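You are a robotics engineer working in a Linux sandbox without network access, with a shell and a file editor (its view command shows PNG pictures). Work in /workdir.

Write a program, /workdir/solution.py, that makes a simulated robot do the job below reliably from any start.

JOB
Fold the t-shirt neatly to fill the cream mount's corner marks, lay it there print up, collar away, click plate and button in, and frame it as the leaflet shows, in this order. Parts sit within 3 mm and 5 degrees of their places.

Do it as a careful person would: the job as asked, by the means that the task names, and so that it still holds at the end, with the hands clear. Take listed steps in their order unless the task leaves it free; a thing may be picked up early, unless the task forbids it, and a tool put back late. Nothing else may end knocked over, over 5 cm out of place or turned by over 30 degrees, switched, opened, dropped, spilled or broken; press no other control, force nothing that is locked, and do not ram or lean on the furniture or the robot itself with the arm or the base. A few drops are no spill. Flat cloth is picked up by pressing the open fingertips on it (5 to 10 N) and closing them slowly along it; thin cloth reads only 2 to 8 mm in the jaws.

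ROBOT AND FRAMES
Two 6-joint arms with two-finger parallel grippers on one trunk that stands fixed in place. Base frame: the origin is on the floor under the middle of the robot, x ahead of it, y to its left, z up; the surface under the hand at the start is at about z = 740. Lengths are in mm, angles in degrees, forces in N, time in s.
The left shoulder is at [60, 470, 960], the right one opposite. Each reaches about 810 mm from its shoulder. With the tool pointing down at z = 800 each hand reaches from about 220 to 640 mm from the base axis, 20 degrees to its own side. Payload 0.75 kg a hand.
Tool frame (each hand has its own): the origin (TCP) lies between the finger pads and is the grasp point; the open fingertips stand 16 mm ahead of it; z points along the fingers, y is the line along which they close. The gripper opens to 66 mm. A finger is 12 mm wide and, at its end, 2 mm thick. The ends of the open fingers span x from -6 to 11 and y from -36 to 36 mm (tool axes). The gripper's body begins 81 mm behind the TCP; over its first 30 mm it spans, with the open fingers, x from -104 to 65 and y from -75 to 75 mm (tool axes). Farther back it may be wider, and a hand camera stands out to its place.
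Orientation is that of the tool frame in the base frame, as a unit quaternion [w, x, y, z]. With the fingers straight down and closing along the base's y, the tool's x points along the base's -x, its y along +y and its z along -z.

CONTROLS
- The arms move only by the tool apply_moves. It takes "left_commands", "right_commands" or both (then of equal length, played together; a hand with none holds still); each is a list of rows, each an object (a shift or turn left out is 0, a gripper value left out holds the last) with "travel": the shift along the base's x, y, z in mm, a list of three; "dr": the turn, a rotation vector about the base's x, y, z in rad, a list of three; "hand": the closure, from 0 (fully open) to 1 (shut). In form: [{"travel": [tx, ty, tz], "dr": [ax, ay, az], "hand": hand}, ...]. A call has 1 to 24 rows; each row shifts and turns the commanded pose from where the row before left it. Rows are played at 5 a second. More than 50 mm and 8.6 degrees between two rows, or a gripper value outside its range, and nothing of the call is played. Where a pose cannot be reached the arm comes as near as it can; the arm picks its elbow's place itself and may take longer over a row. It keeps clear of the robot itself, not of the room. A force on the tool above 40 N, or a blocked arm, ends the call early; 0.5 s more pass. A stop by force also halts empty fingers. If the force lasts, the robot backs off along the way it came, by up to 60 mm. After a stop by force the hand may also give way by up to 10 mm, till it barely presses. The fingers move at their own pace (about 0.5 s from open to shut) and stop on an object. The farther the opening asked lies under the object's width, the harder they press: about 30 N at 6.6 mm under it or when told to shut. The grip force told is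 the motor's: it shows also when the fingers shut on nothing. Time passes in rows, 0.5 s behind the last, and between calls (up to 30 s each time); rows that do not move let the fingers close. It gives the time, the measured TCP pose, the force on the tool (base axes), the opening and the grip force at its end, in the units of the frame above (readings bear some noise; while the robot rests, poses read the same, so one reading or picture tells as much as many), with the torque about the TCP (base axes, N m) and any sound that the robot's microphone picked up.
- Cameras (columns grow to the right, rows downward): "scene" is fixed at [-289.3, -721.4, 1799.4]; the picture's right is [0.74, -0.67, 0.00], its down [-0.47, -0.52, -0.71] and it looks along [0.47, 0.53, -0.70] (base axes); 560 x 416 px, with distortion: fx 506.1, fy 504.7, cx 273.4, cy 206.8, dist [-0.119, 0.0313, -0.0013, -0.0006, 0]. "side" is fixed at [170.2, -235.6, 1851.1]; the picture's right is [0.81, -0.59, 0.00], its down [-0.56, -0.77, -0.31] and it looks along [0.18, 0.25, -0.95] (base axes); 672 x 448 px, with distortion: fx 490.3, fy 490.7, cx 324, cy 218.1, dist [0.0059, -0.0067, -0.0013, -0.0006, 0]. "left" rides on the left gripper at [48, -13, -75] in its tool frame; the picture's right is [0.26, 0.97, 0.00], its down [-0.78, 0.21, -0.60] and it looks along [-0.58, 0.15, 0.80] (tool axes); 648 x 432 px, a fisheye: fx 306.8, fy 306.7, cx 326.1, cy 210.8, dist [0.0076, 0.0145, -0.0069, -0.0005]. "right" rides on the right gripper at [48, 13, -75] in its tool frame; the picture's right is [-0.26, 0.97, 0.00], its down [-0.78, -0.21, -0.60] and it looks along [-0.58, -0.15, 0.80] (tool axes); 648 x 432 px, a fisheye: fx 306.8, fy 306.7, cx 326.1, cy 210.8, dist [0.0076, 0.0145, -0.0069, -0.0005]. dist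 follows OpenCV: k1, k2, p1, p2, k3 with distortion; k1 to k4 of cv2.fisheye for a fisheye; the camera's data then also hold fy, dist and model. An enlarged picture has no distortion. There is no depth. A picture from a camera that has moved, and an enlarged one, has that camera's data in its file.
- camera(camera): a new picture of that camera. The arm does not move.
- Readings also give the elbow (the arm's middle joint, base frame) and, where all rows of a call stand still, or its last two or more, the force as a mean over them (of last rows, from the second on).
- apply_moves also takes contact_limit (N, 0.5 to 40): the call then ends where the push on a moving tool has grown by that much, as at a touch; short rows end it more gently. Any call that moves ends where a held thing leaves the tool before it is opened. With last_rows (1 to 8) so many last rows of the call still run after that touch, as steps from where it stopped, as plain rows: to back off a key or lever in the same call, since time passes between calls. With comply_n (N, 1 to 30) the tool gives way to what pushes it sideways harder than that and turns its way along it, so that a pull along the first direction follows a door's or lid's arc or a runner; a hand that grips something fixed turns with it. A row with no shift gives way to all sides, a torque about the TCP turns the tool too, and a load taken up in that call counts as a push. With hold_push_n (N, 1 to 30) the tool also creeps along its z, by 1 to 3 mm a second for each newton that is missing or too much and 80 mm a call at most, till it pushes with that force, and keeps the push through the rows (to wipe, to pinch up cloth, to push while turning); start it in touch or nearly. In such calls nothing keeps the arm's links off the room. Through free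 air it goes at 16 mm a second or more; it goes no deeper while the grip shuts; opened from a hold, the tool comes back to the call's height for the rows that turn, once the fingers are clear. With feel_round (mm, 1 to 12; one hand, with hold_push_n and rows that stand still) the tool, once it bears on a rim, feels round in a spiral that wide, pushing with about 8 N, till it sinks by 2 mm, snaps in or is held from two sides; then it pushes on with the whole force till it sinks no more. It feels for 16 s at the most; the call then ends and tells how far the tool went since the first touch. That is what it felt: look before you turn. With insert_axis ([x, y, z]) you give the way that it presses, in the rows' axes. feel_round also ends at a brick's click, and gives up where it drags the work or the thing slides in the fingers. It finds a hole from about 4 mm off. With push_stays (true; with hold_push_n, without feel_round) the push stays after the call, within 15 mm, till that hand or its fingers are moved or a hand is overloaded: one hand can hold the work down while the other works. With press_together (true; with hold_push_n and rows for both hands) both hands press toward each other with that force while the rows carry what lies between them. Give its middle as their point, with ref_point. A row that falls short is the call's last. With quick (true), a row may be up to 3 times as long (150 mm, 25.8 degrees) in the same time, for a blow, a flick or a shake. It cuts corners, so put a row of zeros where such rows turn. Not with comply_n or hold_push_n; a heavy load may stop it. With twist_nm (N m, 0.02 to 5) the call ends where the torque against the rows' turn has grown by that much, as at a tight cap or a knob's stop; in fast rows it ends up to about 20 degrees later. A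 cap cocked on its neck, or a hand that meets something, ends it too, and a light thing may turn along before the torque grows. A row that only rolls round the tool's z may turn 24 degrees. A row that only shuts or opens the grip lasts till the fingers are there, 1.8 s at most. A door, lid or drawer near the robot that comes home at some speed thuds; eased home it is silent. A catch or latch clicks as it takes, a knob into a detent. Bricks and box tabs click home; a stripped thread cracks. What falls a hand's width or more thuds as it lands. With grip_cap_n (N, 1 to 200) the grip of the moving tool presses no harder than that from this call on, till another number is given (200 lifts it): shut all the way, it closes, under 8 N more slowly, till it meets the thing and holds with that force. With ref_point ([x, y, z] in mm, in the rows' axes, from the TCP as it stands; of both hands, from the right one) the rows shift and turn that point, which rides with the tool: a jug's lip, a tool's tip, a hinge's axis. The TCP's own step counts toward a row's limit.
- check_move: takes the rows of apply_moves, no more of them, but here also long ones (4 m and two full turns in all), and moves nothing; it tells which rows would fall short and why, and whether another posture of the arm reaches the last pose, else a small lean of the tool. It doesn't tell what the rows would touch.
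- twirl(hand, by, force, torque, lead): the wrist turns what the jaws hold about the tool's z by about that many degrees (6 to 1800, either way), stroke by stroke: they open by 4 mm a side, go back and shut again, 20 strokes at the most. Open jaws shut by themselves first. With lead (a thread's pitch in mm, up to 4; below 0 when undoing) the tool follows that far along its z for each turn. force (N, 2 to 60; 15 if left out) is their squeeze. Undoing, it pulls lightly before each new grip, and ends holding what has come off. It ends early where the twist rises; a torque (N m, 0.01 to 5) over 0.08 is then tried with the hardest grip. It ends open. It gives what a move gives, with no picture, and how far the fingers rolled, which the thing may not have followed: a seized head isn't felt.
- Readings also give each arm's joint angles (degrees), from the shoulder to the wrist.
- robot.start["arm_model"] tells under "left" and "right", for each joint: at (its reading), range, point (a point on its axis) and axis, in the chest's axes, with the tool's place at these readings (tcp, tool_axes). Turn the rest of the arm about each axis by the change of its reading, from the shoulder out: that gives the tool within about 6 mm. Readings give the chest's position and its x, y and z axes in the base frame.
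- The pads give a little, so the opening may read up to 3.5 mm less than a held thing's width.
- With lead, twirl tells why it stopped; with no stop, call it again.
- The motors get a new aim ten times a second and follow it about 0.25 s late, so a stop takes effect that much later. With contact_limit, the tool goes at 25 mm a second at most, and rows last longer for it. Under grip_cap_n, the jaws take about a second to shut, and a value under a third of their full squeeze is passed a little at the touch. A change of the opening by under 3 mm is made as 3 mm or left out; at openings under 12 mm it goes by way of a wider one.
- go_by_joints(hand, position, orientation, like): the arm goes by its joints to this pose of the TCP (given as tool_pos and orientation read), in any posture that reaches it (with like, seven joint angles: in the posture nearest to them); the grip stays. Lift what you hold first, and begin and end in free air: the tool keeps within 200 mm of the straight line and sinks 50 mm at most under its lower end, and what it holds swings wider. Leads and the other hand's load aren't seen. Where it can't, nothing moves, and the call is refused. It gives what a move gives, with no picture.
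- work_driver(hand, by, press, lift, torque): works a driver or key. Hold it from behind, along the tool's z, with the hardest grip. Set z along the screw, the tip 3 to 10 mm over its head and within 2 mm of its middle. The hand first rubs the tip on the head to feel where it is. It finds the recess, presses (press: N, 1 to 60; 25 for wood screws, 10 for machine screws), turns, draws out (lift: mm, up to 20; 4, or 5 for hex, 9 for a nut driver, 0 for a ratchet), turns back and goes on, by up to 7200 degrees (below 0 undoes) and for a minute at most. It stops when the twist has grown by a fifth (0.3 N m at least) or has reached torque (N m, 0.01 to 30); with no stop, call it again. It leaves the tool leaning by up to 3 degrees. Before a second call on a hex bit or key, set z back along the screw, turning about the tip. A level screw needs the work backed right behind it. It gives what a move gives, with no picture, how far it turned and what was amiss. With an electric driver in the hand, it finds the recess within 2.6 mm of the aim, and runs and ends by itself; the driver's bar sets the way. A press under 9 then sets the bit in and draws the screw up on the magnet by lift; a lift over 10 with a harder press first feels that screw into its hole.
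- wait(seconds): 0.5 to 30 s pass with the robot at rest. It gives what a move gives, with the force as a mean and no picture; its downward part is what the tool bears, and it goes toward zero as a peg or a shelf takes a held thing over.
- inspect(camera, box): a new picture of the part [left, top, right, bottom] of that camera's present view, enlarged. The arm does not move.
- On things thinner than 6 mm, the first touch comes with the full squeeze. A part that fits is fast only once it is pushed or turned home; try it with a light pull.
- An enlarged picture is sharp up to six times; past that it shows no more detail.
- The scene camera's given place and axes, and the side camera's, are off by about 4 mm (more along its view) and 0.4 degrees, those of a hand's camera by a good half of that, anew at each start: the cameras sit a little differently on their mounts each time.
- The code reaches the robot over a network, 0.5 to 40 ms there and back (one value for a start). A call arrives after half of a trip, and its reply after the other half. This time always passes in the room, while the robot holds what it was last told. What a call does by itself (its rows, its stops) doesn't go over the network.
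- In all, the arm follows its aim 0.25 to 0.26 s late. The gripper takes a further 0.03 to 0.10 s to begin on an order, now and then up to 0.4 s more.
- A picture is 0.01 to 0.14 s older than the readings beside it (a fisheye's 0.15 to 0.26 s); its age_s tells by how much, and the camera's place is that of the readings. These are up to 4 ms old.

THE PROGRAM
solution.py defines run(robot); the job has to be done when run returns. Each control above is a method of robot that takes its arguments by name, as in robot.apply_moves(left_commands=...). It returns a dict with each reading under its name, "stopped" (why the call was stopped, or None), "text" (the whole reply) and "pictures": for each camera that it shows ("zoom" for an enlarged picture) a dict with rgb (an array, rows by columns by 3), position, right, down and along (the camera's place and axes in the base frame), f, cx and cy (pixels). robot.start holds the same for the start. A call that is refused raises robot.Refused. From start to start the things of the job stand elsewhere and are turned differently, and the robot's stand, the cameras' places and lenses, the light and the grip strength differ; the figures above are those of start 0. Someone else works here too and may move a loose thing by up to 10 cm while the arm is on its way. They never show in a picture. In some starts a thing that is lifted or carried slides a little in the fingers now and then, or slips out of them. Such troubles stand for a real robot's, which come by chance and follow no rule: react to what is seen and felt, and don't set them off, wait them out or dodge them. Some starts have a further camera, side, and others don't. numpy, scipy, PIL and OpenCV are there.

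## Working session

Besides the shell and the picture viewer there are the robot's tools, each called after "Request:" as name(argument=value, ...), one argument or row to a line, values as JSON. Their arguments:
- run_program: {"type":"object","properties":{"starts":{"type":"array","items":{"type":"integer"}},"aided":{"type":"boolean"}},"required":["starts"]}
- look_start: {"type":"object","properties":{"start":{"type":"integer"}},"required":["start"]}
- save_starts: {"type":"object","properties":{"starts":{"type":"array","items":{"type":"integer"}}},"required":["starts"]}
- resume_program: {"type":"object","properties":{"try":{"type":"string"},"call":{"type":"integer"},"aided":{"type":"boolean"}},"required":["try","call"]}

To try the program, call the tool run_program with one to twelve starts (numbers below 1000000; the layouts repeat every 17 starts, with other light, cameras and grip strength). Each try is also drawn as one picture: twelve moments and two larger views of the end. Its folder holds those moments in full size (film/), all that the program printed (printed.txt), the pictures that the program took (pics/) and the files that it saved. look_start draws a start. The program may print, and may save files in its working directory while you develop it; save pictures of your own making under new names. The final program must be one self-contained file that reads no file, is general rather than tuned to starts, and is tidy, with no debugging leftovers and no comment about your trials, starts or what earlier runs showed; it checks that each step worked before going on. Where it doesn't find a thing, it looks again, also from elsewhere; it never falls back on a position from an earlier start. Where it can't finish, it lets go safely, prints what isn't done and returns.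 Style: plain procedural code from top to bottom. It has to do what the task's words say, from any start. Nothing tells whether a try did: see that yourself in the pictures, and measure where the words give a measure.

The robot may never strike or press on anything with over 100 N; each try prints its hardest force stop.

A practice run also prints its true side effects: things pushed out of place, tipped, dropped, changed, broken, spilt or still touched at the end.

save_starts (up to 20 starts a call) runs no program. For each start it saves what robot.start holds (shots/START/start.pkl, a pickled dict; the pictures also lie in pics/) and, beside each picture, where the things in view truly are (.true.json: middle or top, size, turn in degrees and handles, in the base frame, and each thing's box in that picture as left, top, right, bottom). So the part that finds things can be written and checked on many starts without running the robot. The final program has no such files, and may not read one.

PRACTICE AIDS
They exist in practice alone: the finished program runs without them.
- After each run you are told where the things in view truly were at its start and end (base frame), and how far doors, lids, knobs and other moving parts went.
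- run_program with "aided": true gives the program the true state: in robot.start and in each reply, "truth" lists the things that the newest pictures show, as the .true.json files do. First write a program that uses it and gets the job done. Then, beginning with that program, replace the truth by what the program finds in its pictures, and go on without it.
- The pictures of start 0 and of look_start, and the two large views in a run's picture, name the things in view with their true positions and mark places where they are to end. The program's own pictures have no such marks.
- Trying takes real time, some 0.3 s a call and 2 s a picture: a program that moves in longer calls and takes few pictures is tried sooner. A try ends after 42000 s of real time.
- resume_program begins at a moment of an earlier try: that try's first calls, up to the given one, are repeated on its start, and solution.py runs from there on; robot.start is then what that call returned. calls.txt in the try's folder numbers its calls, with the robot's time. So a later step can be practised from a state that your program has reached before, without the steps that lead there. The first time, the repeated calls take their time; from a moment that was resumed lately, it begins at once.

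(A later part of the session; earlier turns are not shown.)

View /workdir/start0/pics/000_side.png

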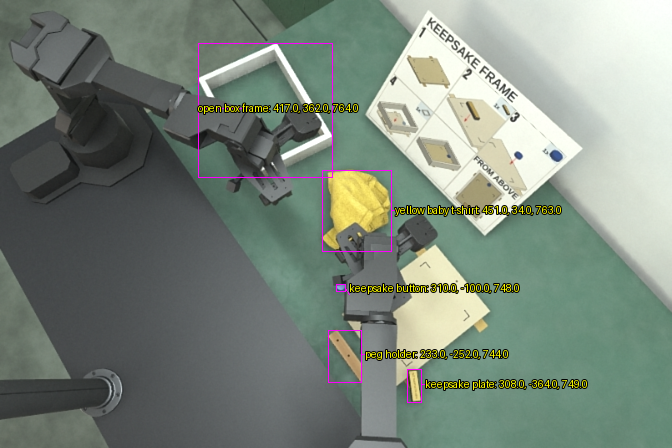

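```bash
cd /workdir; cat tools/v tools/o tools/g tools/l; cat dev/an.py; cat tools/rep.py; tail -25 runs/045_start289/solution.py; ls runs/045_start289
```

```text
#!/usr/bin/env python3
# tools/v RUN PATTERN[,PATTERN] [cols] [width] [starts]: montage of a batch's v_ pictures
import sys,glob,cv2
sys.path.insert(0,'/workdir/tools')
from mont import mont
a=sys.argv[1:]+[None]*4
ims=[]
for run in a[0].split(','):
  for d in sorted(glob.glob('/workdir/runs/%03d_*'%int(run)),key=lambda d:int(d.split('start')[1])):
    s=d.split('start')[1]
    if a[4] and s not in a[4].split(','): continue
    fs=sorted({f for p in a[1].split(',') for f in glob.glob(d+'/v_*_%s.png'%p)})
    for f in fs:
        im=cv2.imread(f); w=int(a[3] or 400); im=cv2.resize(im,(w,int(im.shape[0]*w/im.shape[1])),interpolation=cv2.INTER_AREA)
        cv2.putText(im,s+' '+f.split('/v_')[1][:-4],(3,14),0,.45,(0,0,255),1,cv2.LINE_AA); ims.append(im)
mont(ims,cols=int(a[2] or 4),w=int(a[3] or 400))
#!/usr/bin/env python3
# tools/o RUN PATTERNS x0,x1,y0,y1 cols res [starts]: top-down montage; 'm' prefix = relative to the mount, 'z' = relative to fold zone
exec(open('/workdir/dev/an.py').read())
a=sys.argv[1:]+[None]*4; rel=a[2][0] if a[2][0] in 'mz' else ''; box=np.array(list(map(float,a[2].lstrip('mz').split(',')))); res=float(a[4]); ims=[]
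for n in a[0].split(','):
  for run in runs_of(int(n)):
    s=run.split('start')[1]
    if a[5] and s not in a[5].split(','): continue
    for f in sorted({f for p in a[1].split(',') for f in glob.glob(f'/workdir/runs/{run}/v_*_{p}.png')}):
        k=os.path.basename(f)[:-4].split('_'); c=shot(run,int(k[1]))
        o=np.repeat({'':vec(0,0),'m':S.mount[:2],'z':vec(getattr(S,'edge',0),getattr(S,'lane',0))}[rel],2)
        ims.append(plan_view(c,*(box+o),res,755,s+' '+k[1]+k[2]))
mont(ims,cols=int(a[3]),w=ims[0].shape[1])
#!/bin/bash
# tools/g RUN regex [start]: matching log lines
for d in /workdir/runs/$(printf %03d $1)_start${3:-*}; do echo "== $(basename $d)"; grep -E "$2" $d/log.txt | sed -E "s/apply_moves//; s/_commands//g; s/'//g; s/array//g; s/ +/ /g; s/real [^ ]*//; s/\(the readings are from after the stop\)//; s/; the commanded pose is now the measured one//g; s/ STOP .*/ STOP/; s/([0-9]\.[0-9])[0-9]+/\1/g" | cut -c1-${W:-170}; tail -n 4 $d/printed.txt; done
#!/bin/bash
# tools/l RUN [start]: condensed log
for n in $(echo $1 | tr , ' '); do for d in /workdir/runs/$(printf %03d $n)_start${2:-*}; do echo "== $(basename $d)"; sed -E "s/apply_moves//; s/_commands//g; s/'//g; s/\{camera: (\w+), box[^}]*\}/\1/; s/array//g; s/ +/ /g; s/\(the readings are from after the stop\)//; s/; the commanded pose is now the measured one//g; s/ STOP .*/ STOP/" $d/log.txt | grep -v "${3:-^shirt}" | cut -c1-${W:-230}; tail -n 8 $d/printed.txt; done; done
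import sys, pickle, glob, os, json, numpy as np, cv2
sys.path[:0]=['/workdir/dev','/workdir/tools']
np.set_printoptions(precision=1, suppress=True, linewidth=200)
from mont import mont
for f in ['/workdir/dev/base.py']+sorted(glob.glob('/workdir/dev/p_*.py')): exec(compile(open(f).read(),f,'exec'))
def shot(run,n):
    d=pickle.load(open(f'/workdir/runs/{run}/shots/{n}.pkl','rb'))
    c=d['cam']; c['rgb']=np.ascontiguousarray(cv2.imdecode(c['rgb'],1)[:,:,::-1]); c['_now']=d['now']; c['_name']=d['name']; c['_zoom']=d['zoom']; c['_truth']=d['truth']
    if 'S' in d:
        vars(S).update(d['S']); S.now=d['now']
        if 'tint' not in d['S']: S.tint=tints(run)
        if run.startswith('030'): recal(run)
        c=corrected(d['name'],c)
    return c
def ortho_(c,x0,x1,y0,y1,z,res=1.0):
    X,Y=np.meshgrid(np.arange(x1,x0,-res),np.arange(y1,y0,-res),indexing='ij')
    uv=project(c,np.stack([X,Y,X*0+z],-1)).astype(np.float32)
    return cv2.remap(c['rgb'],uv[...,0],uv[...,1],cv2.INTER_LINEAR)
def bgr(a): return np.ascontiguousarray(a[:,:,::-1])
def truth_of(s):
    th={}
    for f in glob.glob(f'/workdir/shots/{s%17}/pics/*.true.json'):
        for t in json.load(open(f))['things']: th[t['name'].split()[-1]]=t
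    return th
def say(*a): print(*a)
def edges(shirt): return [[round(side_edge(shirt, s, side)) for s in (15, 100, 180, 255, 310)] for side in (1, -1)]
def grid(im,x1,y1,res,step=50,col=(255,0,0)):
    im=im.copy()
    for x in range(int(x1//step)*step,int(x1-im.shape[0]*res),-step):
        r=int((x1-x)/res); cv2.line(im,(0,r),(8,r),col,1); cv2.putText(im,str(x),(9,r+4),0,.35,col,1)
    for y in range(int(y1//step)*step,int(y1-im.shape[1]*res),-step):
        c=int((y1-y)/res); cv2.line(im,(c,im.shape[0]-8),(c,im.shape[0]),col,1); cv2.putText(im,str(y),(c-10,im.shape[0]-11),0,.35,col,1)
    return im
def named(run,pat):
    return [int(os.path.basename(f).split('_')[1]) for f in sorted(glob.glob(f'/workdir/runs/{run}/v_*{pat}*.png'))]
def runs_of(n): return [os.path.basename(d) for d in sorted(glob.glob('/workdir/runs/%03d_*'%n),key=lambda d:int(d.split('start')[1]))]

def recal(run):
    s,S.mount=pickle.load(open(f'/workdir/runs/{run}/sight.pkl','rb')); S.arm_error={h:np.zeros(9) for h in HANDS}; S.lens_error={}; S.sent={}; S.aim={}; S.push={}; S.reading={}; S.sense={h:np.zeros(6) for h in HANDS}
    solve_errors([(n,int(p is not None),np.c_[E,np.eye(len(x),3)*(p is not None)] if n in HANDS else E,x-(0 if len(x)==6 else vec(0,0,1.2)),C) for n,p,E,x,C in s])
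def named_shot(run,pat): return shot(run,named(run,pat)[0])
def named(run,pat):
    return [int(os.path.basename(f).split('_')[1].split('.')[0]) for f in sorted(glob.glob(f'/workdir/runs/{run}/v_*_{pat}.png'))]
def plan_view(c,x0,x1,y0,y1,res,z=745,label=''):
    im=cv2.resize(bgr(ortho_(c,x0,x1,y0,y1,z,res/2)),None,fx=.5,fy=.5,interpolation=cv2.INTER_AREA)
    im=grid(im,x1,y1,res,200 if res>2.5 else 100 if res>1 else 50); cv2.putText(im,label,(40,14),0,.45,(0,0,255),1,cv2.LINE_AA); return im
def angles(hand, p, R):
    e, w, spare = posture(hand, p, R); az = bearing(hand, w); o = heading(az)
    up = np.degrees(np.arctan2((e - shoulder(hand)) @ o, (e - shoulder(hand))[2])); fore = np.arctan2((w - e) @ o, (w - e)[2])
    roll, pitch, spin = Rotation.from_matrix((about_up(az) @ turn([0, fore, 0])).T @ R).as_euler('ZYZ', degrees=True)
    return vec(az, up - ELBOW_SET, np.degrees(fore) - up + ELBOW_SET, roll, pitch, spin)
COL=[(200,0,0),(0,0,220),(0,150,0),(200,0,200),(0,160,200),(200,160,0),(0,0,0),(120,120,120),(90,0,120),(0,90,255),(120,60,0),(0,200,120)]
def scatter(x,y,c,xr=None,yr=None,title='',w=260,h=220):
    xr=xr or (min(x),max(x)+1e-9); yr=yr or (min(y),max(y)+1e-9); im=np.full((h,w,3),255,np.uint8)
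    X=lambda v:int(5+(v-xr[0])/(xr[1]-xr[0])*(w-10)); Y=lambda v:int(h-5-(v-yr[0])/(yr[1]-yr[0])*(h-10))
    for v in np.arange(np.ceil(yr[0]),yr[1]+.01,max(1,round((yr[1]-yr[0])/6))): cv2.line(im,(0,Y(v)),(w,Y(v)),(220,220,220)); cv2.putText(im,'%g'%v,(0,Y(v)),0,.3,(0,0,0))
    cv2.line(im,(X(0),0),(X(0),h),(220,220,220))
    for a,b,k in zip(x,y,c): cv2.circle(im,(X(a),Y(b)),1,COL[int(k)%12],-1)
    cv2.putText(im,'%s x %.0f..%.0f'%(title,*xr),(25,12),0,.4,(0,0,0)); cv2.rectangle(im,(0,0),(w-1,h-1),(0,0,0)); return im

_T={}
def start_cam(run,name):
    f=f'/workdir/runs/{run}/pics/000_{name}.png'; c=json.load(open(f[:-4]+'.json')); c={k:(np.array(v) if isinstance(v,list) else v) for k,v in c.items()}; c['rgb']=bgr(cv2.imread(f)); return c
def tints(run):
    if run not in _T: _T[run]={n:tint_of(start_cam(run,n)) for n in ('side','scene','left','right')}
    return _T[run]
MT={0:(410,-247),1:(510,-248),2:(510,-348),3:(460,-198),4:(510,-448),5:(460,-298),6:(460,-298),7:(460,-298),8:(460,-498),9:(510,-248),10:(510,-248),11:(510,-248),12:(460,-198),13:(460,-298),14:(560,-398),15:(460,-298),16:(510,-248)}
class F:
    def __init__(s,p): s.p='/workdir/dev/'+p; s.s=open(s.p).read()
    def span(s,name):
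        a=s.s.index('\ndef %s('%name)+1; b=s.s.find('\n\n\n',a); return a,(len(s.s)-1 if b<0 else b)
    def rep(s,name,new):
        a,b=s.span(name); s.s=s.s[:a]+new.strip('\n')+s.s[b:]; s.save()
    def cut(s,name):
        a,b=s.span(name); s.s=s.s[:a-3]+s.s[b:]; s.save()
    def sub(s,a,b):
        assert a in s.s,a; s.s=s.s.replace(a,b); s.save()
    def save(s): open(s.p,'w').write(s.s)
    return np.vstack(P) @ R.T + tip - TIP * R[:, 2]
_plan = plan
def plan(legs):
    from scipy.spatial import cKDTree
    steps = _plan(legs); worst = 999; told = set()
    for i, st in enumerate(steps):
        for h, (tip, R, g, _) in st.items():
            q = angles(h, tip - TIP * R[:, 2], R)
            if h not in told and not (q[6] > -1 and 12 < q[4] < 125 and abs(q[5]) < 173 and abs(q[3]) < 100 and q[2] < 172): say('UNREACHABLE', h, i, tip, q); told.add(h)
        both = [(st.get(h) or (*S.aim[h], S.opening[h]))[:3] for h in HANDS]
        if norm(both[0][0] - both[1][0]) < 330:
            d = cKDTree(body_points(*both[0])).query(body_points(*both[1]))[0].min()
            if d < worst: worst, k = d, i
    if worst < 22: say('CLOSE', round(worst), 'row', k)
    return steps
job = run
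def run(r):
    global V, begin
    dev_begin(r); i=[0,1,2,3,4,5,8,9,12,13,14,15].index(start_no()%17)
    V=dict(scoops=[(8,14,766,38),(12,16,761,42),(14,20,757,44)],open=24,two=i%4!=2,sleeve=[240,225][i%2],ahead=[6,0][i//2%2],back=[0,4][i//2%2],fold=72,land_z=18,arc=.36,
       s=314,inset=9,shoulder=[26,20][i//3%2],land=345,taut=[3,9][i%2],low=22,yaw=[90,140,115][i%3],apart=29,height=125,tow=32,bend=70,trail=100,nudge=[2,5][i%2],nudge_yaw=[0,90][i//2%2])
    V['in']=[22,16][i%2]
    say(V)
    begin=lambda g: None
    main(r,lambda: job(robot)); done()
calls.txt
film
film.png
log.txt
pics
printed.txt
shots
solution.py
state
v_026_findframe.png
v_033_sightpart.png
v_040_sightheld.png
v_045_sightheld.png
v_059_sightpart.png
v_066_sightheld.png
v_071_sightheld.png
v_077_findheap.png
v_079_findheap.png
v_081_hasmoved.png
v_091_held.png
v_096_findlaid.png
v_105_foldin.png
v_118_foldin.png
v_136_findpacket.png
v_146_findpacket.png
v_147_oblique.png
```

```bash
cd /workdir; tools/o 45 findlaid,foldin,findpacket z-50,430,-240,240 6 1.8 289,290,291,292,293,294; tools/g 45 '^(flat|edges|packet|scoop|hem|STUCK|\{)' | cut -c1-200 | head -90
```

```text
== 045_start289
{scoops: [(8, 14, 766, 38), (12, 16, 761, 42), (14, 20, 757, 44)], open: 24, two: True, sleeve: 240, ahead: 6, back: 0, fold: 72, land_z: 18, arc: 0.3, s: 314, inset: 9, 
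scoop (8, 14, 766, 38) [1.5 1. 3.4] 2.9
hem 2.6 2.9
flat [244. -8.2 745. ] 2.9 88174 [ 2. 4.5 11.6] [[125, 126, 131, 155, 130], [127, 127, 127, 157, 118]]
edges {left: (240, np.float64(136.4)), right: (np.float64(19.7), np.float64(110.7))} [[61, 67, 70, 71, 68], [122, 123, 124, 156, 115]]
edges {right: (240, np.float64(131.5)), left: (np.float64(11.7), np.float64(105.9))} [[38, 49, 56, 63, 64], [60, 60, 59, 59, 61]]
packet [43.1 -5.5 0. ] yaw 1.5 size 257 120 fill 0.9
packet [-67.6 46.7 0. ] yaw -18.4 size 157 287 fill 0.6
Not done: lay it on the mount, click the plate in, click the button in, set the frame (the shirt did not get to the mount).
== 045_start290
{scoops: [(8, 14, 766, 38), (12, 16, 761, 42), (14, 20, 757, 44)], open: 24, two: True, sleeve: 225, ahead: 6, back: 0, fold: 72, land_z: 18, arc: 0.3, s: 314, inset: 9, 
scoop (8, 14, 766, 38) [0.4 1.7 3.8] 2.8
hem 2.5 2.8
flat [271.1 -6. 745. ] 1.6 87180 [ 2. 5.3 13.3] [[123, 126, 130, 154, 132], [125, 129, 127, 154, 116]]
edges {left: (225, np.float64(138.6)), right: (np.float64(15.6), np.float64(106.4))} [[62, 61, 59, 60, 58], [122, 127, 127, 154, 114]]
edges {right: (225, np.float64(136.3)), left: (np.float64(9.6), np.float64(111.3))} [[45, 49, 53, 57, 57], [67, 64, 62, 64, 65]]
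packet [-10.9 -16.9 -0. ] yaw 1.7 size 183 152 fill 0.8
packet [9.2 2.1 0. ] yaw -5.7 size 190 149 fill 0.7
packet [ 2.9 0.2 -0. ] yaw -1.0 size 190 150 fill 0.7
Not done: click the button in, set the frame (the button did not click in).
== 045_start291
{scoops: [(8, 14, 766, 38), (12, 16, 761, 42), (14, 20, 757, 44)], open: 24, two: False, sleeve: 240, ahead: 0, back: 4, fold: 72, land_z: 18, arc: 0.3, s: 314, inset: 9,
scoop (8, 14, 766, 38) [ 4.4 -1.3 -0.1] 2.2
hem 2.5 2.2
flat [276.2 9.9 745. ] -1.4 88951 [ 1.7 4.7 13.7] [[125, 130, 132, 155, 126], [126, 130, 130, 160, 124]]
edges {left: (np.float64(15.8), np.float64(109.7))} [[78, 98, 131, 153, 109], [124, 127, 126, 159, 107]]
edges {left: (240, np.float64(132.8))} [[78, 85, 75, 67, 62], [123, 127, 126, 159, 104]]
edges {right: (np.float64(8.7), np.float64(107.5))} [[67, 78, 72, 63, 55], [85, 95, 140, 157, 82]]
edges {right: (240, np.float64(136.3))} [[67, 77, 69, 60, 53], [110, 85, 80, 82, 61]]
edges {right: (14, np.float64(102.6))} [[62, 73, 67, 61, 54], [73, 77, 80, 81, 60]]
packet [-46.7 -8.8 0. ] yaw -2.1 size 249 168 fill 0.7
packet [-31.2 8.3 -0. ] yaw 3.0 size 183 163 fill 0.8
packet [-15.2 4.7 0. ] yaw 6.2 size 179 170 fill 0.8
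packet [-10.7 3.2 0. ] yaw 5.7 size 178 170 fill 0.8
Not done: click the button in, set the frame (the button did not click in).
== 045_start292
{scoops: [(8, 14, 766, 38), (12, 16, 761, 42), (14, 20, 757, 44)], open: 24, two: True, sleeve: 225, ahead: 0, back: 4, fold: 72, land_z: 18, arc: 0.3, s: 314, inset: 9, 
scoop (8, 14, 766, 38) [ 1.4 -1.3 -1.6] 2.2
hem 2.5 2.2
flat [244.4 43. 745. ] 0.7 88252 [ 2. 7.2 10.1] [[123, 128, 129, 161, 131], [129, 130, 130, 157, 119]]
edges {left: (225, np.float64(149.2)), right: (np.float64(22.4), np.float64(109.2))} [[81, 74, 69, 63, 59], [112, 116, 120, 159, 103]]
edges {right: (225, np.float64(129.8)), left: (np.float64(7.3), np.float64(93.1))} [[68, 65, 61, 57, 53], [56, 56, 58, 63, 65]]
packet [-1.9 15. -0. ] yaw -12.1 size 185 178 fill 0.7
packet [2.2 5.4 0. ] yaw -2.3 size 182 182 fill 0.7
packet [ 0.3 3.3 -0. ] yaw -1.7 size 183 182 fill 0.7
Done.
== 045_start293
{scoops: [(8, 14, 766, 38), (12, 16, 761, 42), (14, 20, 757, 44)], open: 24, two: True, sleeve: 240, ahead: 6, back: 0, fold: 72, land_z: 18, arc: 0.3, s: 314, inset: 9, 
Not done: fold the shirt, lay it on the mount, click the plate in, click the button in, set the frame (the hem could not be taken).
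== 045_start294
{scoops: [(8, 14, 766, 38), (12, 16, 761, 42), (14, 20, 757, 44)], open: 24, two: True, sleeve: 225, ahead: 6, back: 0, fold: 72, land_z: 18, arc: 0.3, s: 314, inset: 9, 
Not done: fold the shirt, lay it on the mount, click the plate in, click the button in, set the frame (the hem could not be taken).
== 045_start297
{scoops: [(8, 14, 766, 38), (12, 16, 761, 42), (14, 20, 757, 44)], open: 24, two: False, sleeve: 240, ahead: 0, back: 4, fold: 72, land_z: 18, arc: 0.3, s: 314, inset: 9,
Not done: fold the shirt, lay it on the mount, click the plate in, click the button in, set the frame (the button could not be put aside).
== 045_start298
{scoops: [(8, 14, 766, 38), (12, 16, 761, 42), (14, 20, 757, 44)], open: 24, two: True, sleeve: 225, ahead: 0, back: 4, fold: 72, land_z: 18, arc: 0.3, s: 314, inset: 9, 
scoop (8, 14, 766, 38) [ 2.9 -0.7 4.8] 4.2
hem 1.6 4.2
flat [205.6 35.9 745. ] -23.9 55690 [ 31.1 77.1 104.2] [[119, 135, 127, 135, 129], [-87, 107, 135, 83, -17]]
Not done: fold the shirt, lay it on the mount, click the plate in, click the button in, set the frame (the shirt does not lie flat).
== 045_start301
{scoops: [(8, 14, 766, 38), (12, 16, 761, 42), (14, 20, 757, 44)], open: 24, two: True, sleeve: 240, ahead: 6, back: 0, fold: 72, land_z: 18, arc: 0.3, s: 314, inset: 9, 
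scoop (8, 14, 766, 38) [ 1.7 -2. 0.5] 2.0
hem 2.5 2.0
flat [244.5 44.6 745. ] 0.3 89667 [ 2.5 7.4 17.5] [[123, 129, 129, 160, 133], [128, 131, 132, 149, 127]]
edges {left: (240, np.float64(145.4)), right: (np.float64(20.0), np.float64(109.6))} [[74, 67, 62, 61, 58], [122, 125, 126, 149, 113]]
edges {right: (240, np.float64(126.6)), left: (np.float64(9.5), np.float64(105.9))} [[51, 53, 50, 49, 46], [64, 63, 62, 63, 67]]
packet [ -4. -17. 0.] yaw 0.0 size 178 150 fill 0.8
packet [9. 0.5 0. ] yaw 0.0 size 182 141 fill 0.8
packet [ 4.5 -0.5 0. ] yaw -1.1 size 183 144 fill 0.8
packet [ 2.5 -2.3 0. ] yaw -2.4 size 184 144 fill 0.8
Not done: click the button in, set the frame (the button did not click in).
== 045_start302
{scoops: [(8, 14, 766, 38), (12, 16, 761, 42), (14, 20, 757, 44)], open: 24, two: True, sleeve: 225, ahead: 6, back: 0, fold: 72, land_z: 18, arc: 0.3, s: 314, inset: 9, 
scoop (8, 14, 766, 38) [-0.3 -0.6 2.4] 1.9
hem 2.5 1.9
flat [249.5 13.8 745. ] -2.6 88130 [ 2.8 8.2 17.9] [[124, 125, 152, 153, 122], [125, 126, 127, 167, 121]]
edges {left: (225, np.float64(138.4)), right: (np.float64(19.6), np.float64(110.4))} [[52, 57, 60, 61, 60], [119, 118, 119, 163, 115]]
edges {right: (225, np.float64(154.5)), left: (np.float64(14.0), np.float64(106.2))} [[48, 53, 56, 57, 56], [65, 64, 63, 66, 73]]
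packet [-13.7 -25.3 0. ] yaw -1.7 size 181 153 fill 0.8
packet [ 7.4 8.9 -0. ] yaw 6.1 size 188 149 fill 0.8
packet [2.5 3.5 0. ] yaw 0.0 size 189 151 fill 0.8
packet [0.8 2.3 0. ] yaw 1.1 size 190 151 fill 0.8
Not done: set the frame (the frame does not sit round the mount).
== 045_start303
{scoops: [(8, 14, 766, 38), (12, 16, 761, 42), (14, 20, 757, 44)], open: 24, two: False, sleeve: 240, ahead: 0, back: 4, fold: 72, land_z: 18, arc: 0.3, s: 314, inset: 9,
Not done: fold the shirt, lay it on the mount, click the plate in, click the button in, set the frame (the right hand could not be calibrated on the mount).
== 045_start304
```

View /tmp/m.png

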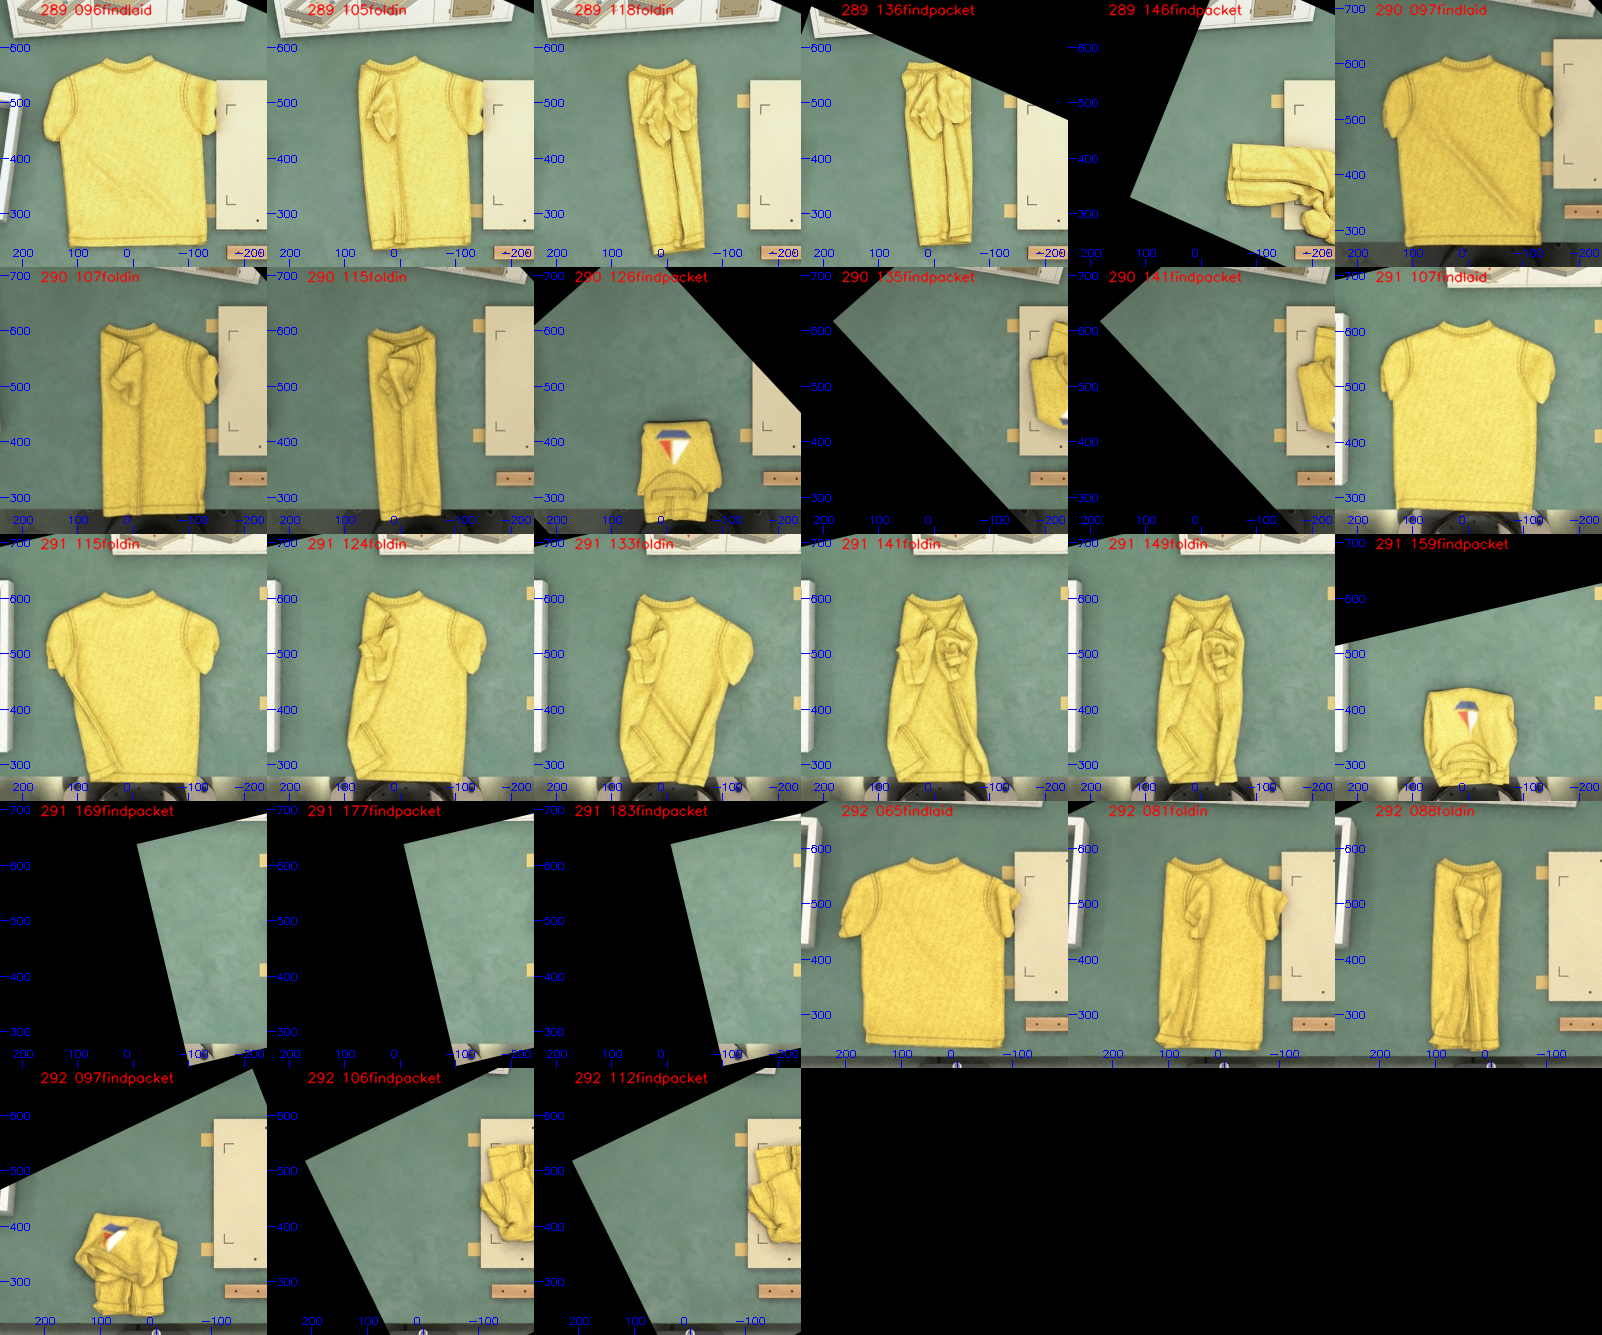

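```bash
cd /workdir; ls runs/038_start274; ls -d runs/038*; tools/o 38 '*' z-50,430,-240,240 6 1.8 274,276 ; sed -n '/^def fold_in(/,/^def fold_shirt/p' runs/038_start274/solution.py; tail -22 runs/038_start274/solution.py; tools/g 38 '^(flat|edges|packet|\{|pinch)' 274
```

```text
calls.txt
film
film.png
log.txt
pics
printed.txt
shots
solution.py
state
v_032_gripped.png
v_044_plate.png
v_053_plate.png
v_067_button.png
v_076_button.png
v_084_heap.png
v_096_held.png
v_101_flat.png
v_108_fold.png
v_117_fold.png
v_125_fold.png
v_133_fold.png
v_142_packet.png
v_143_packets.png
v_151_towed.png
v_154_laid.png
v_155_laids.png
runs/038_start272
runs/038_start273
runs/038_start274
runs/038_start275
runs/038_start276
runs/038_start278
runs/038_start279
runs/038_start281
runs/038_start284
runs/038_start285
runs/038_start286
runs/038_start287
def fold_in(shirt, hand, s, d, travel, height, ahead=0):
    """Takes the shirt's edge on a hand's side, s from the hem and d from the middle, and folds it inward."""
    side, yaw = SIDE[hand], angle_of(shirt.R[:, 0])
    point, inward = on_shirt(shirt, s, side * d), -side * shirt.R[:, 1]
    if pinch({hand: (point, level_grip(hand, point, yaw - side * 15 * (s > 100)), inward)}, V['open']):
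        end = tip_of(hand) + travel * inward + ahead * shirt.R[:, 0]
        swing({hand: level(end, TABLE + height)}, {hand: V['arc'] * travel}, n=6)
    release(hand, opening=22, away={hand: 6 * inward})
    stand_back(hand)
    shirt.line = find_shirt('fold').line
    say('edges', hand, s, round(d), round(travel), [[round(side_edge(shirt, s, side)) for s in (15, 100, 180, 255, 310)] for side in (1, -1)])


def fold_sides(shirt):
    for h in HANDS:
        s, inset, slack, ahead = V['sleeve']
        d = side_edge(shirt, s, SIDE[h]) - inset
        fold_in(shirt, h, s, d, 2 * (d - FOLD) - slack, 20, ahead)
    for h in 2 * HANDS:
        d, s = max((side_edge(shirt, s, SIDE[h]), s) for s in range(14, 310, 8))
        if d > FOLD + 12:
            fold_in(shirt, h, s, d - 7, 2 * (d - FOLD) - 4, 16)


def fold_in_half(shirt):
    """Folds the collar end over onto the hem, a shoulder in each hand."""
    spots, ends, attitudes = {}, {}, {}
    offset = {s: (side_edge(shirt, s, 1) - side_edge(shirt, s, -1)) / 2 for s in (20, V['s'])}
    for h in HANDS:
        s, d = V['s'], SIDE[h] * (side_edge(shirt, V['s'], SIDE[h]) - V['inset'])
        point = on_shirt(shirt, s, d)
        spots[h] = (point, within_reach(h, point - 15 * UP, attitude(bearing(h, point), 14 * heading(bearing(h, point)))), -shirt.R @ unit(vec(1, SIDE[h], 0)))
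        ends[h] = on_shirt(shirt, V['land'] - s, d + SIDE[h] * V['taut'] + offset[20] - offset[V['s']], TABLE + V['low'])
        attitudes[h] = attitude(-SIDE[h] * V['yaw'], (0, -SIDE[h] * V['apart']))
    if pinch(spots, V['shoulder'], 8):
        swing(ends, {h: V['height'] for h in HANDS}, V['pointed'], 10, 180, attitudes)
    release(*HANDS, opening=26, away={h: shirt.R @ vec(-6, 4 * SIDE[h], 0) for h in HANDS})
    stand_back()


TRAIL = 110.0


def find_packet(name, centre, toward):
    shirt = find_shirt(name, centre, 170)
    packet = box_round(shirt.line, toward)
    say(name, packet.middle - centre, 'yaw %.1f size %.0f %.0f fill %.2f' % (packet.yaw, packet.length, packet.width, shirt.area / packet.length / packet.width))
    return packet


def tow(axle, facing, stops, last):
    """Waypoints that lead the packet, which trails the hand like a cart, from stop to stop and turn it to a last heading."""
    ways = []
    for stop in stops + [None]:
        ahead = nearest(last if stop is None else angle_of(stop - axle), facing, 360)
        for angle in np.linspace(facing, ahead, 2 + int(abs(ahead - facing) / 8))[1:]:
            ways.append(way(level(axle + TRAIL * heading(angle), TABLE + V['tow']), attitude(angle + 80), speed=140))
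        if stop is not None:
            axle, facing = stop, ahead
            ways.append(way(level(axle + TRAIL * heading(ahead), TABLE + V['tow']), speed=140))
    return ways


def tow_to_mount(packet):
    ahead = heading(packet.yaw)
    point = level(packet.middle + (packet.length / 2 - V['lead']) * ahead)
    if pinch({'right': (point, level_grip('right', point, packet.yaw + 90), -ahead)}, V['grab'], 12):
        end = on_mount(V['lead'] - packet.length / 2, 0, BOARD + 10)
        go('right', way(level(point + 40 * ahead, TABLE + V['tow']), speed=100),
           *tow(point + (40 - TRAIL) * ahead, packet.yaw, [on_mount(-25, 190), end + vec(TRAIL + 20, 0, 0)], -180), way(end, attitude(-90), speed=60))
    keep('towed', view(S.mount, 170))
    release('right', opening=V['grab'])
    stand_back('right')


def clear_way():
    """Moves frame, plate and button from where the shirt is to be folded. Gives the heap, ready to be taken."""
    S.edge, S.lane = max(S.mount[0] - 225, 255), np.clip(0, S.mount[1] + 240, S.mount[1] + 420)
    S.parked = {}
    for _ in range(4):
        frame = find_frame()
        if frame.top[1] - abs(frame.R[1, :2]) @ FRAME > S.lane + 175:
            break
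        shift_frame('left', frame, vec(S.mount[0] - 30, min(S.lane + 330, S.mount[1] + 715), 0), 25)
        stand_back('left')
    for _ in range(3):
        parked, heap = park_parts(), find_heap()
        if parked and norm((heap.corner - shoulder('left'))[:2]) < 665:
            return heap
        draw_heap(heap)
    raise Stuck('the way was not cleared')


def park_parts():
    for name, place in (('plate', on_mount(-110, -245)), ('button', on_mount(-20, -250))):
        line = None if name in S.parked else look_for(name)
        if line is not None:
            if line.mean(0)[1] > S.mount[1] - 110 or line.mean(0)[0] > S.mount[0] - 150:
                park_part(name, place)
                stand_back('right')
            S.parked[name] = place
    return len(S.parked) == 2


# ---- development harness
import pickle, time, os, sys, glob, copy, json
class Logged:
    def __init__(s, r, n=0):
        s.r, s.n, s.start, s.Refused = r, n, r.start, r.Refused
        s.t0 = time.time(); s.pending = False
        s.log = open('log.txt', 'w')
    def flush(s):
        if s.pending:
            os.makedirs('state', exist_ok=True)
            pickle.dump({**vars(S), **s.after}, open('state/%d.pkl' % s.n, 'wb'))
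    def __getattr__(s, name):
        f = getattr(s.r, name)
        def call(**k):
            s.flush()
            t = time.time(); rep = f(**k); s.n += 1; s.pending = True
            s.after = copy.deepcopy({k: getattr(S, k) for k in ('sent', 'aim', 'opening', 'sense', 'reading', 'push')})
            s.after['_fix'] = [(h, not rep['stopped']) for h in HANDS if h + '_commands' in k]
            o = {a: (len(b) if a.endswith('commands') else b) for a, b in k.items()}
            line = '#%d %s %s real %.1f/%.0f' % (s.n, name, o, time.time() - t, time.time() - s.t0)
            if 'time_s' in rep:
                line += ' t=%.1f' % rep['time_s']
                for h in HANDS:
                    if h + '_commands' in k or name == 'wait':
                        note(rep); line += ' | %s %s e%s F%s g%.1f' % (h[0], tip_of(h).round().astype(int).tolist(), (tip_of(h) - aim_of(h)).round(1).tolist(), [round(f) for f in rep[h + '_contact_force']], rep[h + '_finger_gap'])
                extra = [l for l in rep['text'].split('\n') if not l.startswith(('time_s', 'left_', 'right_', 'chest')) and 'joints allow' not in l and not l.startswith('stops so far') or 'stopped' in l]
                line += ' ' + str(extra) if extra else ''
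            if rep.get('stopped'): line += ' STOP ' + str(rep['stopped'])
            s.log.write(line + '\n'); s.log.flush()
            os.makedirs('shots', exist_ok=True)
            for c, p in rep.get('pictures', {}).items():
                q = dict(p); q['rgb'] = cv2.imencode('.jpg', p['rgb'][:, :, ::-1], [cv2.IMWRITE_JPEG_QUALITY, 97])[1]
                pickle.dump({'cam': q, 'name': k.get('camera'), 'zoom': c == 'zoom', 'now': {a: b for a, b in S.now.items() if a not in ('text', 'arm_model')}, 'truth': rep.get('truth'), 'S': {a: b for a, b in vars(S).items() if a not in ('now', 'truth')}}, open('shots/%d.pkl' % s.n, 'wb'))
            if rep.get('truth'): S.truth = {**getattr(S, 'truth', {}), **{t['name'].split()[-1]: t for t in rep['truth']}}
            return rep
        return call
def say(*a):
    robot.log.write(' '.join(str(x) for x in a) + '\n'); robot.log.flush()
def dev_begin(r, run=None, call=0, state=None):
    global robot
    np.set_printoptions(precision=1, suppress=True, linewidth=200)
    if run is None:
        begin(Logged(r))
    else:
        robot = Logged(r, call)
        vars(S).update(pickle.load(open('/workdir/runs/%s/state/%d.pkl' % (run, state or call), 'rb')))
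        vars(S).setdefault('push', dict(left=0., right=0.))
        for h, keep_aim in vars(S).pop('_fix'): take_stand(h, keep_aim)
    if r.start.get('truth'): S.truth = {**getattr(S, 'truth', {}), **{t['name'].split()[-1]: t for t in r.start['truth']}}
def keep(name, c):
    cv2.imwrite('v_%03d_%s.png' % (robot.n, name), c['rgb'][:, :, ::-1]); return c
def snap(name, centre=(460, 30, 745), half=230, cam=None):
    return keep(name, view(vec(*centre), half, cam))
def shirt():
    t = S.truth['t-shirt']; say('shirt', {k: t.get(k) for k in ('centre', 'own_corners', 'neck', 'lies_open', 'top_z')}); return t
def start_no(): return int(os.getcwd().split('start')[-1].split('_')[0])
def run_no(): return int(os.path.basename(os.getcwd()).split('_')[0])
def layout_truth():
    th = {}
    for f in glob.glob('/workdir/shots/%d/pics/*.true.json' % (start_no() % 17)):
        for t in json.load(open(f))['things']: th[t['name'].split()[-1]] = t
    S.truth = {**th, **getattr(S, 'truth', {})}
def done(): robot.flush()
def angles(hand, p, R):
    e, w, spare = posture(hand, p, R); az = bearing(hand, w); o = heading(az)
    up = np.degrees(np.arctan2((e - shoulder(hand)) @ o, (e - shoulder(hand))[2])); fore = np.arctan2((w - e) @ o, (w - e)[2])
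    roll, pitch, spin = Rotation.from_matrix((about_up(az) @ turn([0, fore, 0])).T @ R).as_euler('ZYZ', degrees=True)
    return vec(az, up - ELBOW_SET, np.degrees(fore) - up + ELBOW_SET, roll, pitch, spin, spare)
def body_points(tip, R, opening):
    op = opening / 2; P = []
    for lo, hi in (((-25, -77, -100), (25, 77, -65)), ((-110, -27, -135), (-45, 27, -92)), ((42, -25, -92), (67, 25, -68)), ((-35, -35, -230), (35, 35, -100)), ((-27, -op - 26, -62), (27, op + 26, -50)), ((-6, -op - 2, 14), (8, op + 2, 16))):
        P.append(np.stack(np.meshgrid(*[np.linspace(a, b, max(2, int((b - a) / 14) + 1)) for a, b in zip(lo, hi)]), -1).reshape(-1, 3))
    return np.vstack(P) @ R.T + tip - TIP * R[:, 2]
_plan = plan
def plan(legs):
    from scipy.spatial import cKDTree
    steps = _plan(legs); worst = 999; told = set()
    for i, st in enumerate(steps):
        for h, (tip, R, g, _) in st.items():
            q = angles(h, tip - TIP * R[:, 2], R)
            if h not in told and not (q[6] > -1 and 12 < q[4] < 125 and abs(q[5]) < 173 and abs(q[3]) < 100 and q[2] < 172): say('UNREACHABLE', h, i, tip, q); told.add(h)
        both = [(st.get(h) or (*S.aim[h], S.opening[h]))[:3] for h in HANDS]
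        if norm(both[0][0] - both[1][0]) < 330:
            d = cKDTree(body_points(*both[0])).query(body_points(*both[1]))[0].min()
            if d < worst: worst, k = d, i
    if worst < 22: say('CLOSE', round(worst), 'row', k)
    return steps
def run(r):
    global V
    dev_begin(r); i=[0,1,2,3,4,6,7,9,12,13,14,15].index(start_no()%17)
    sc=[(25,10,10,769,40,-17),(0,12,12,764,40,-17),(25,12,12,763,40,-17),(0,9,9,766,34,-107),(40,6,14,770,36,-17)]
    V=dict(push=7,scoops=[sc[[0,1,2,3,4,0,2,1,3,4,0,2][i]],(25,14,14,759,44,-17),(0,14,14,755,44,-17)],open=24,
       sleeve=[(235,14,0,0),(188,10,4,0),(245,24,0,10),(222,12,0,10)][i%4],arc=[.33,.45][i//4%2],
       s=314,inset=9,shoulder=26,land=345,taut=3,low=22,yaw=[35,140,90][i%3],apart=[20,28,30][i%3],height=125,pointed=1,tow=30,lead=8,grab=36)
    say(V)
    try:
        calibrate(); heap=clear_way()
        if not take_hem(heap): raise Stuck('hem')
        snap('held',aim_of('right'),150); t=S.truth['t-shirt']; off=vec(*t['own_corners'])-tip_of('right'); say('caught',off[0],off[3])
        if norm(off[0])>30 or norm(off[3])<25: raise Stuck('wrong scoop')
        lay_out(); s=find_laid('flat')
        if np.percentile(s.misses,90)>15: raise Stuck('not flat')
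        fold_sides(s)
        fold_in_half(s)
        p=find_packet('packet',on_shirt(s,85,0,755),0); shirt(); snap('packets',p.middle,150,'scene'); tow_to_mount(p)
        find_packet('laid',on_mount(0,0,760),0); snap('laids',S.mount,160,'scene'); shirt()
    except Stuck as e: say('STUCK',e)
    except Exception:
        import traceback; say('CRASH',traceback.format_exc())
    done()
    global V
    dev_begin(r); i=[0,1,2,3,4,6,7,9,12,13,14,15].index(start_no()%17)
    sc=[(25,10,10,769,40,-17),(0,12,12,764,40,-17),(25,12,12,763,40,-17),(0,9,9,766,34,-107),(40,6,14,770,36,-17)]
    V=dict(push=7,scoops=[sc[[0,1,2,3,4,0,2,1,3,4,0,2][i]],(25,14,14,759,44,-17),(0,14,14,755,44,-17)],open=24,
       sleeve=[(235,14,0,0),(188,10,4,0),(245,24,0,10),(222,12,0,10)][i%4],arc=[.33,.45][i//4%2],
       s=314,inset=9,shoulder=26,land=345,taut=3,low=22,yaw=[35,140,90][i%3],apart=[20,28,30][i%3],height=125,pointed=1,tow=30,lead=8,grab=36)
    say(V)
    try:
        calibrate(); heap=clear_way()
        if not take_hem(heap): raise Stuck('hem')
        snap('held',aim_of('right'),150); t=S.truth['t-shirt']; off=vec(*t['own_corners'])-tip_of('right'); say('caught',off[0],off[3])
        if norm(off[0])>30 or norm(off[3])<25: raise Stuck('wrong scoop')
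        lay_out(); s=find_laid('flat')
        if np.percentile(s.misses,90)>15: raise Stuck('not flat')
        fold_sides(s)
        fold_in_half(s)
        p=find_packet('packet',on_shirt(s,85,0,755),0); shirt(); snap('packets',p.middle,150,'scene'); tow_to_mount(p)
        find_packet('laid',on_mount(0,0,760),0); snap('laids',S.mount,160,'scene'); shirt()
    except Stuck as e: say('STUCK',e)
    except Exception:
        import traceback; say('CRASH',traceback.format_exc())
    done()
== 038_start274
{push: 7, scoops: [(25, 12, 12, 763, 40, -17), (25, 14, 14, 759, 44, -17), (0, 14, 14, 755, 44, -17)], open: 24, sleeve: (245, 24, 0, 10), arc: 0.3, s: 314, inset: 9, sho
pinch [(left, ([445.2, 2.8, 741.9]), ([-0.4, -0.8, -0. ]), 9, 2.6)]
flat [273.1 12.5 745. ] -2.0 89122 [ 1.8 5.3 12.7] [[129, 127, 131, 160, 125], [128, 127, 128, 163, 127]]
pinch [(left, ([525.6, 139.3, 741. ]), ([-1.3, -2.7, 1.8]), 11, 4.8)]
edges left 245 136 123 [[61, 90, 71, 72, 74], [119, 124, 127, 163, 127]]
pinch [(right, ([ 516. , -134.4, 741. ]), ([-1.2, 1.9, 2.7]), 14, 6.7)]
edges right 245 139 128 [[43, 85, 69, 72, 75], [76, 75, 68, 63, 63]]
pinch [(left, ([316.4, 96.8, 743.1]), ([0., 0., 0.]), 2, 6.7)]
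edges left 38 87 34 [[68, 86, 74, 73, 75], [68, 71, 66, 64, 63]]
pinch [(left, ([364.9, 89.7, 741. ]), ([ 0.1, -1.8, 1.5]), 12, 5.0)]
edges left 86 80 21 [[69, 84, 81, 76, 75], [59, 65, 63, 63, 62]]
pinch [(left, ([594.3, 63.2, 746.3]), ([-2.4, -3.2, 0.6]), 9, 3.6), (right, ([589.9, -48.2, 746.6]), ([-1.8, 2.5, 1.6]), 8, 3.6)]
packet [-7.8 15.8 0. ] yaw -4.3 size 175 160 fill 0.9
pinch [(right, ([430. , 24.4, 745.5]), ([-3.1, 1.3, 0.8]), 7, 3.6)]
```

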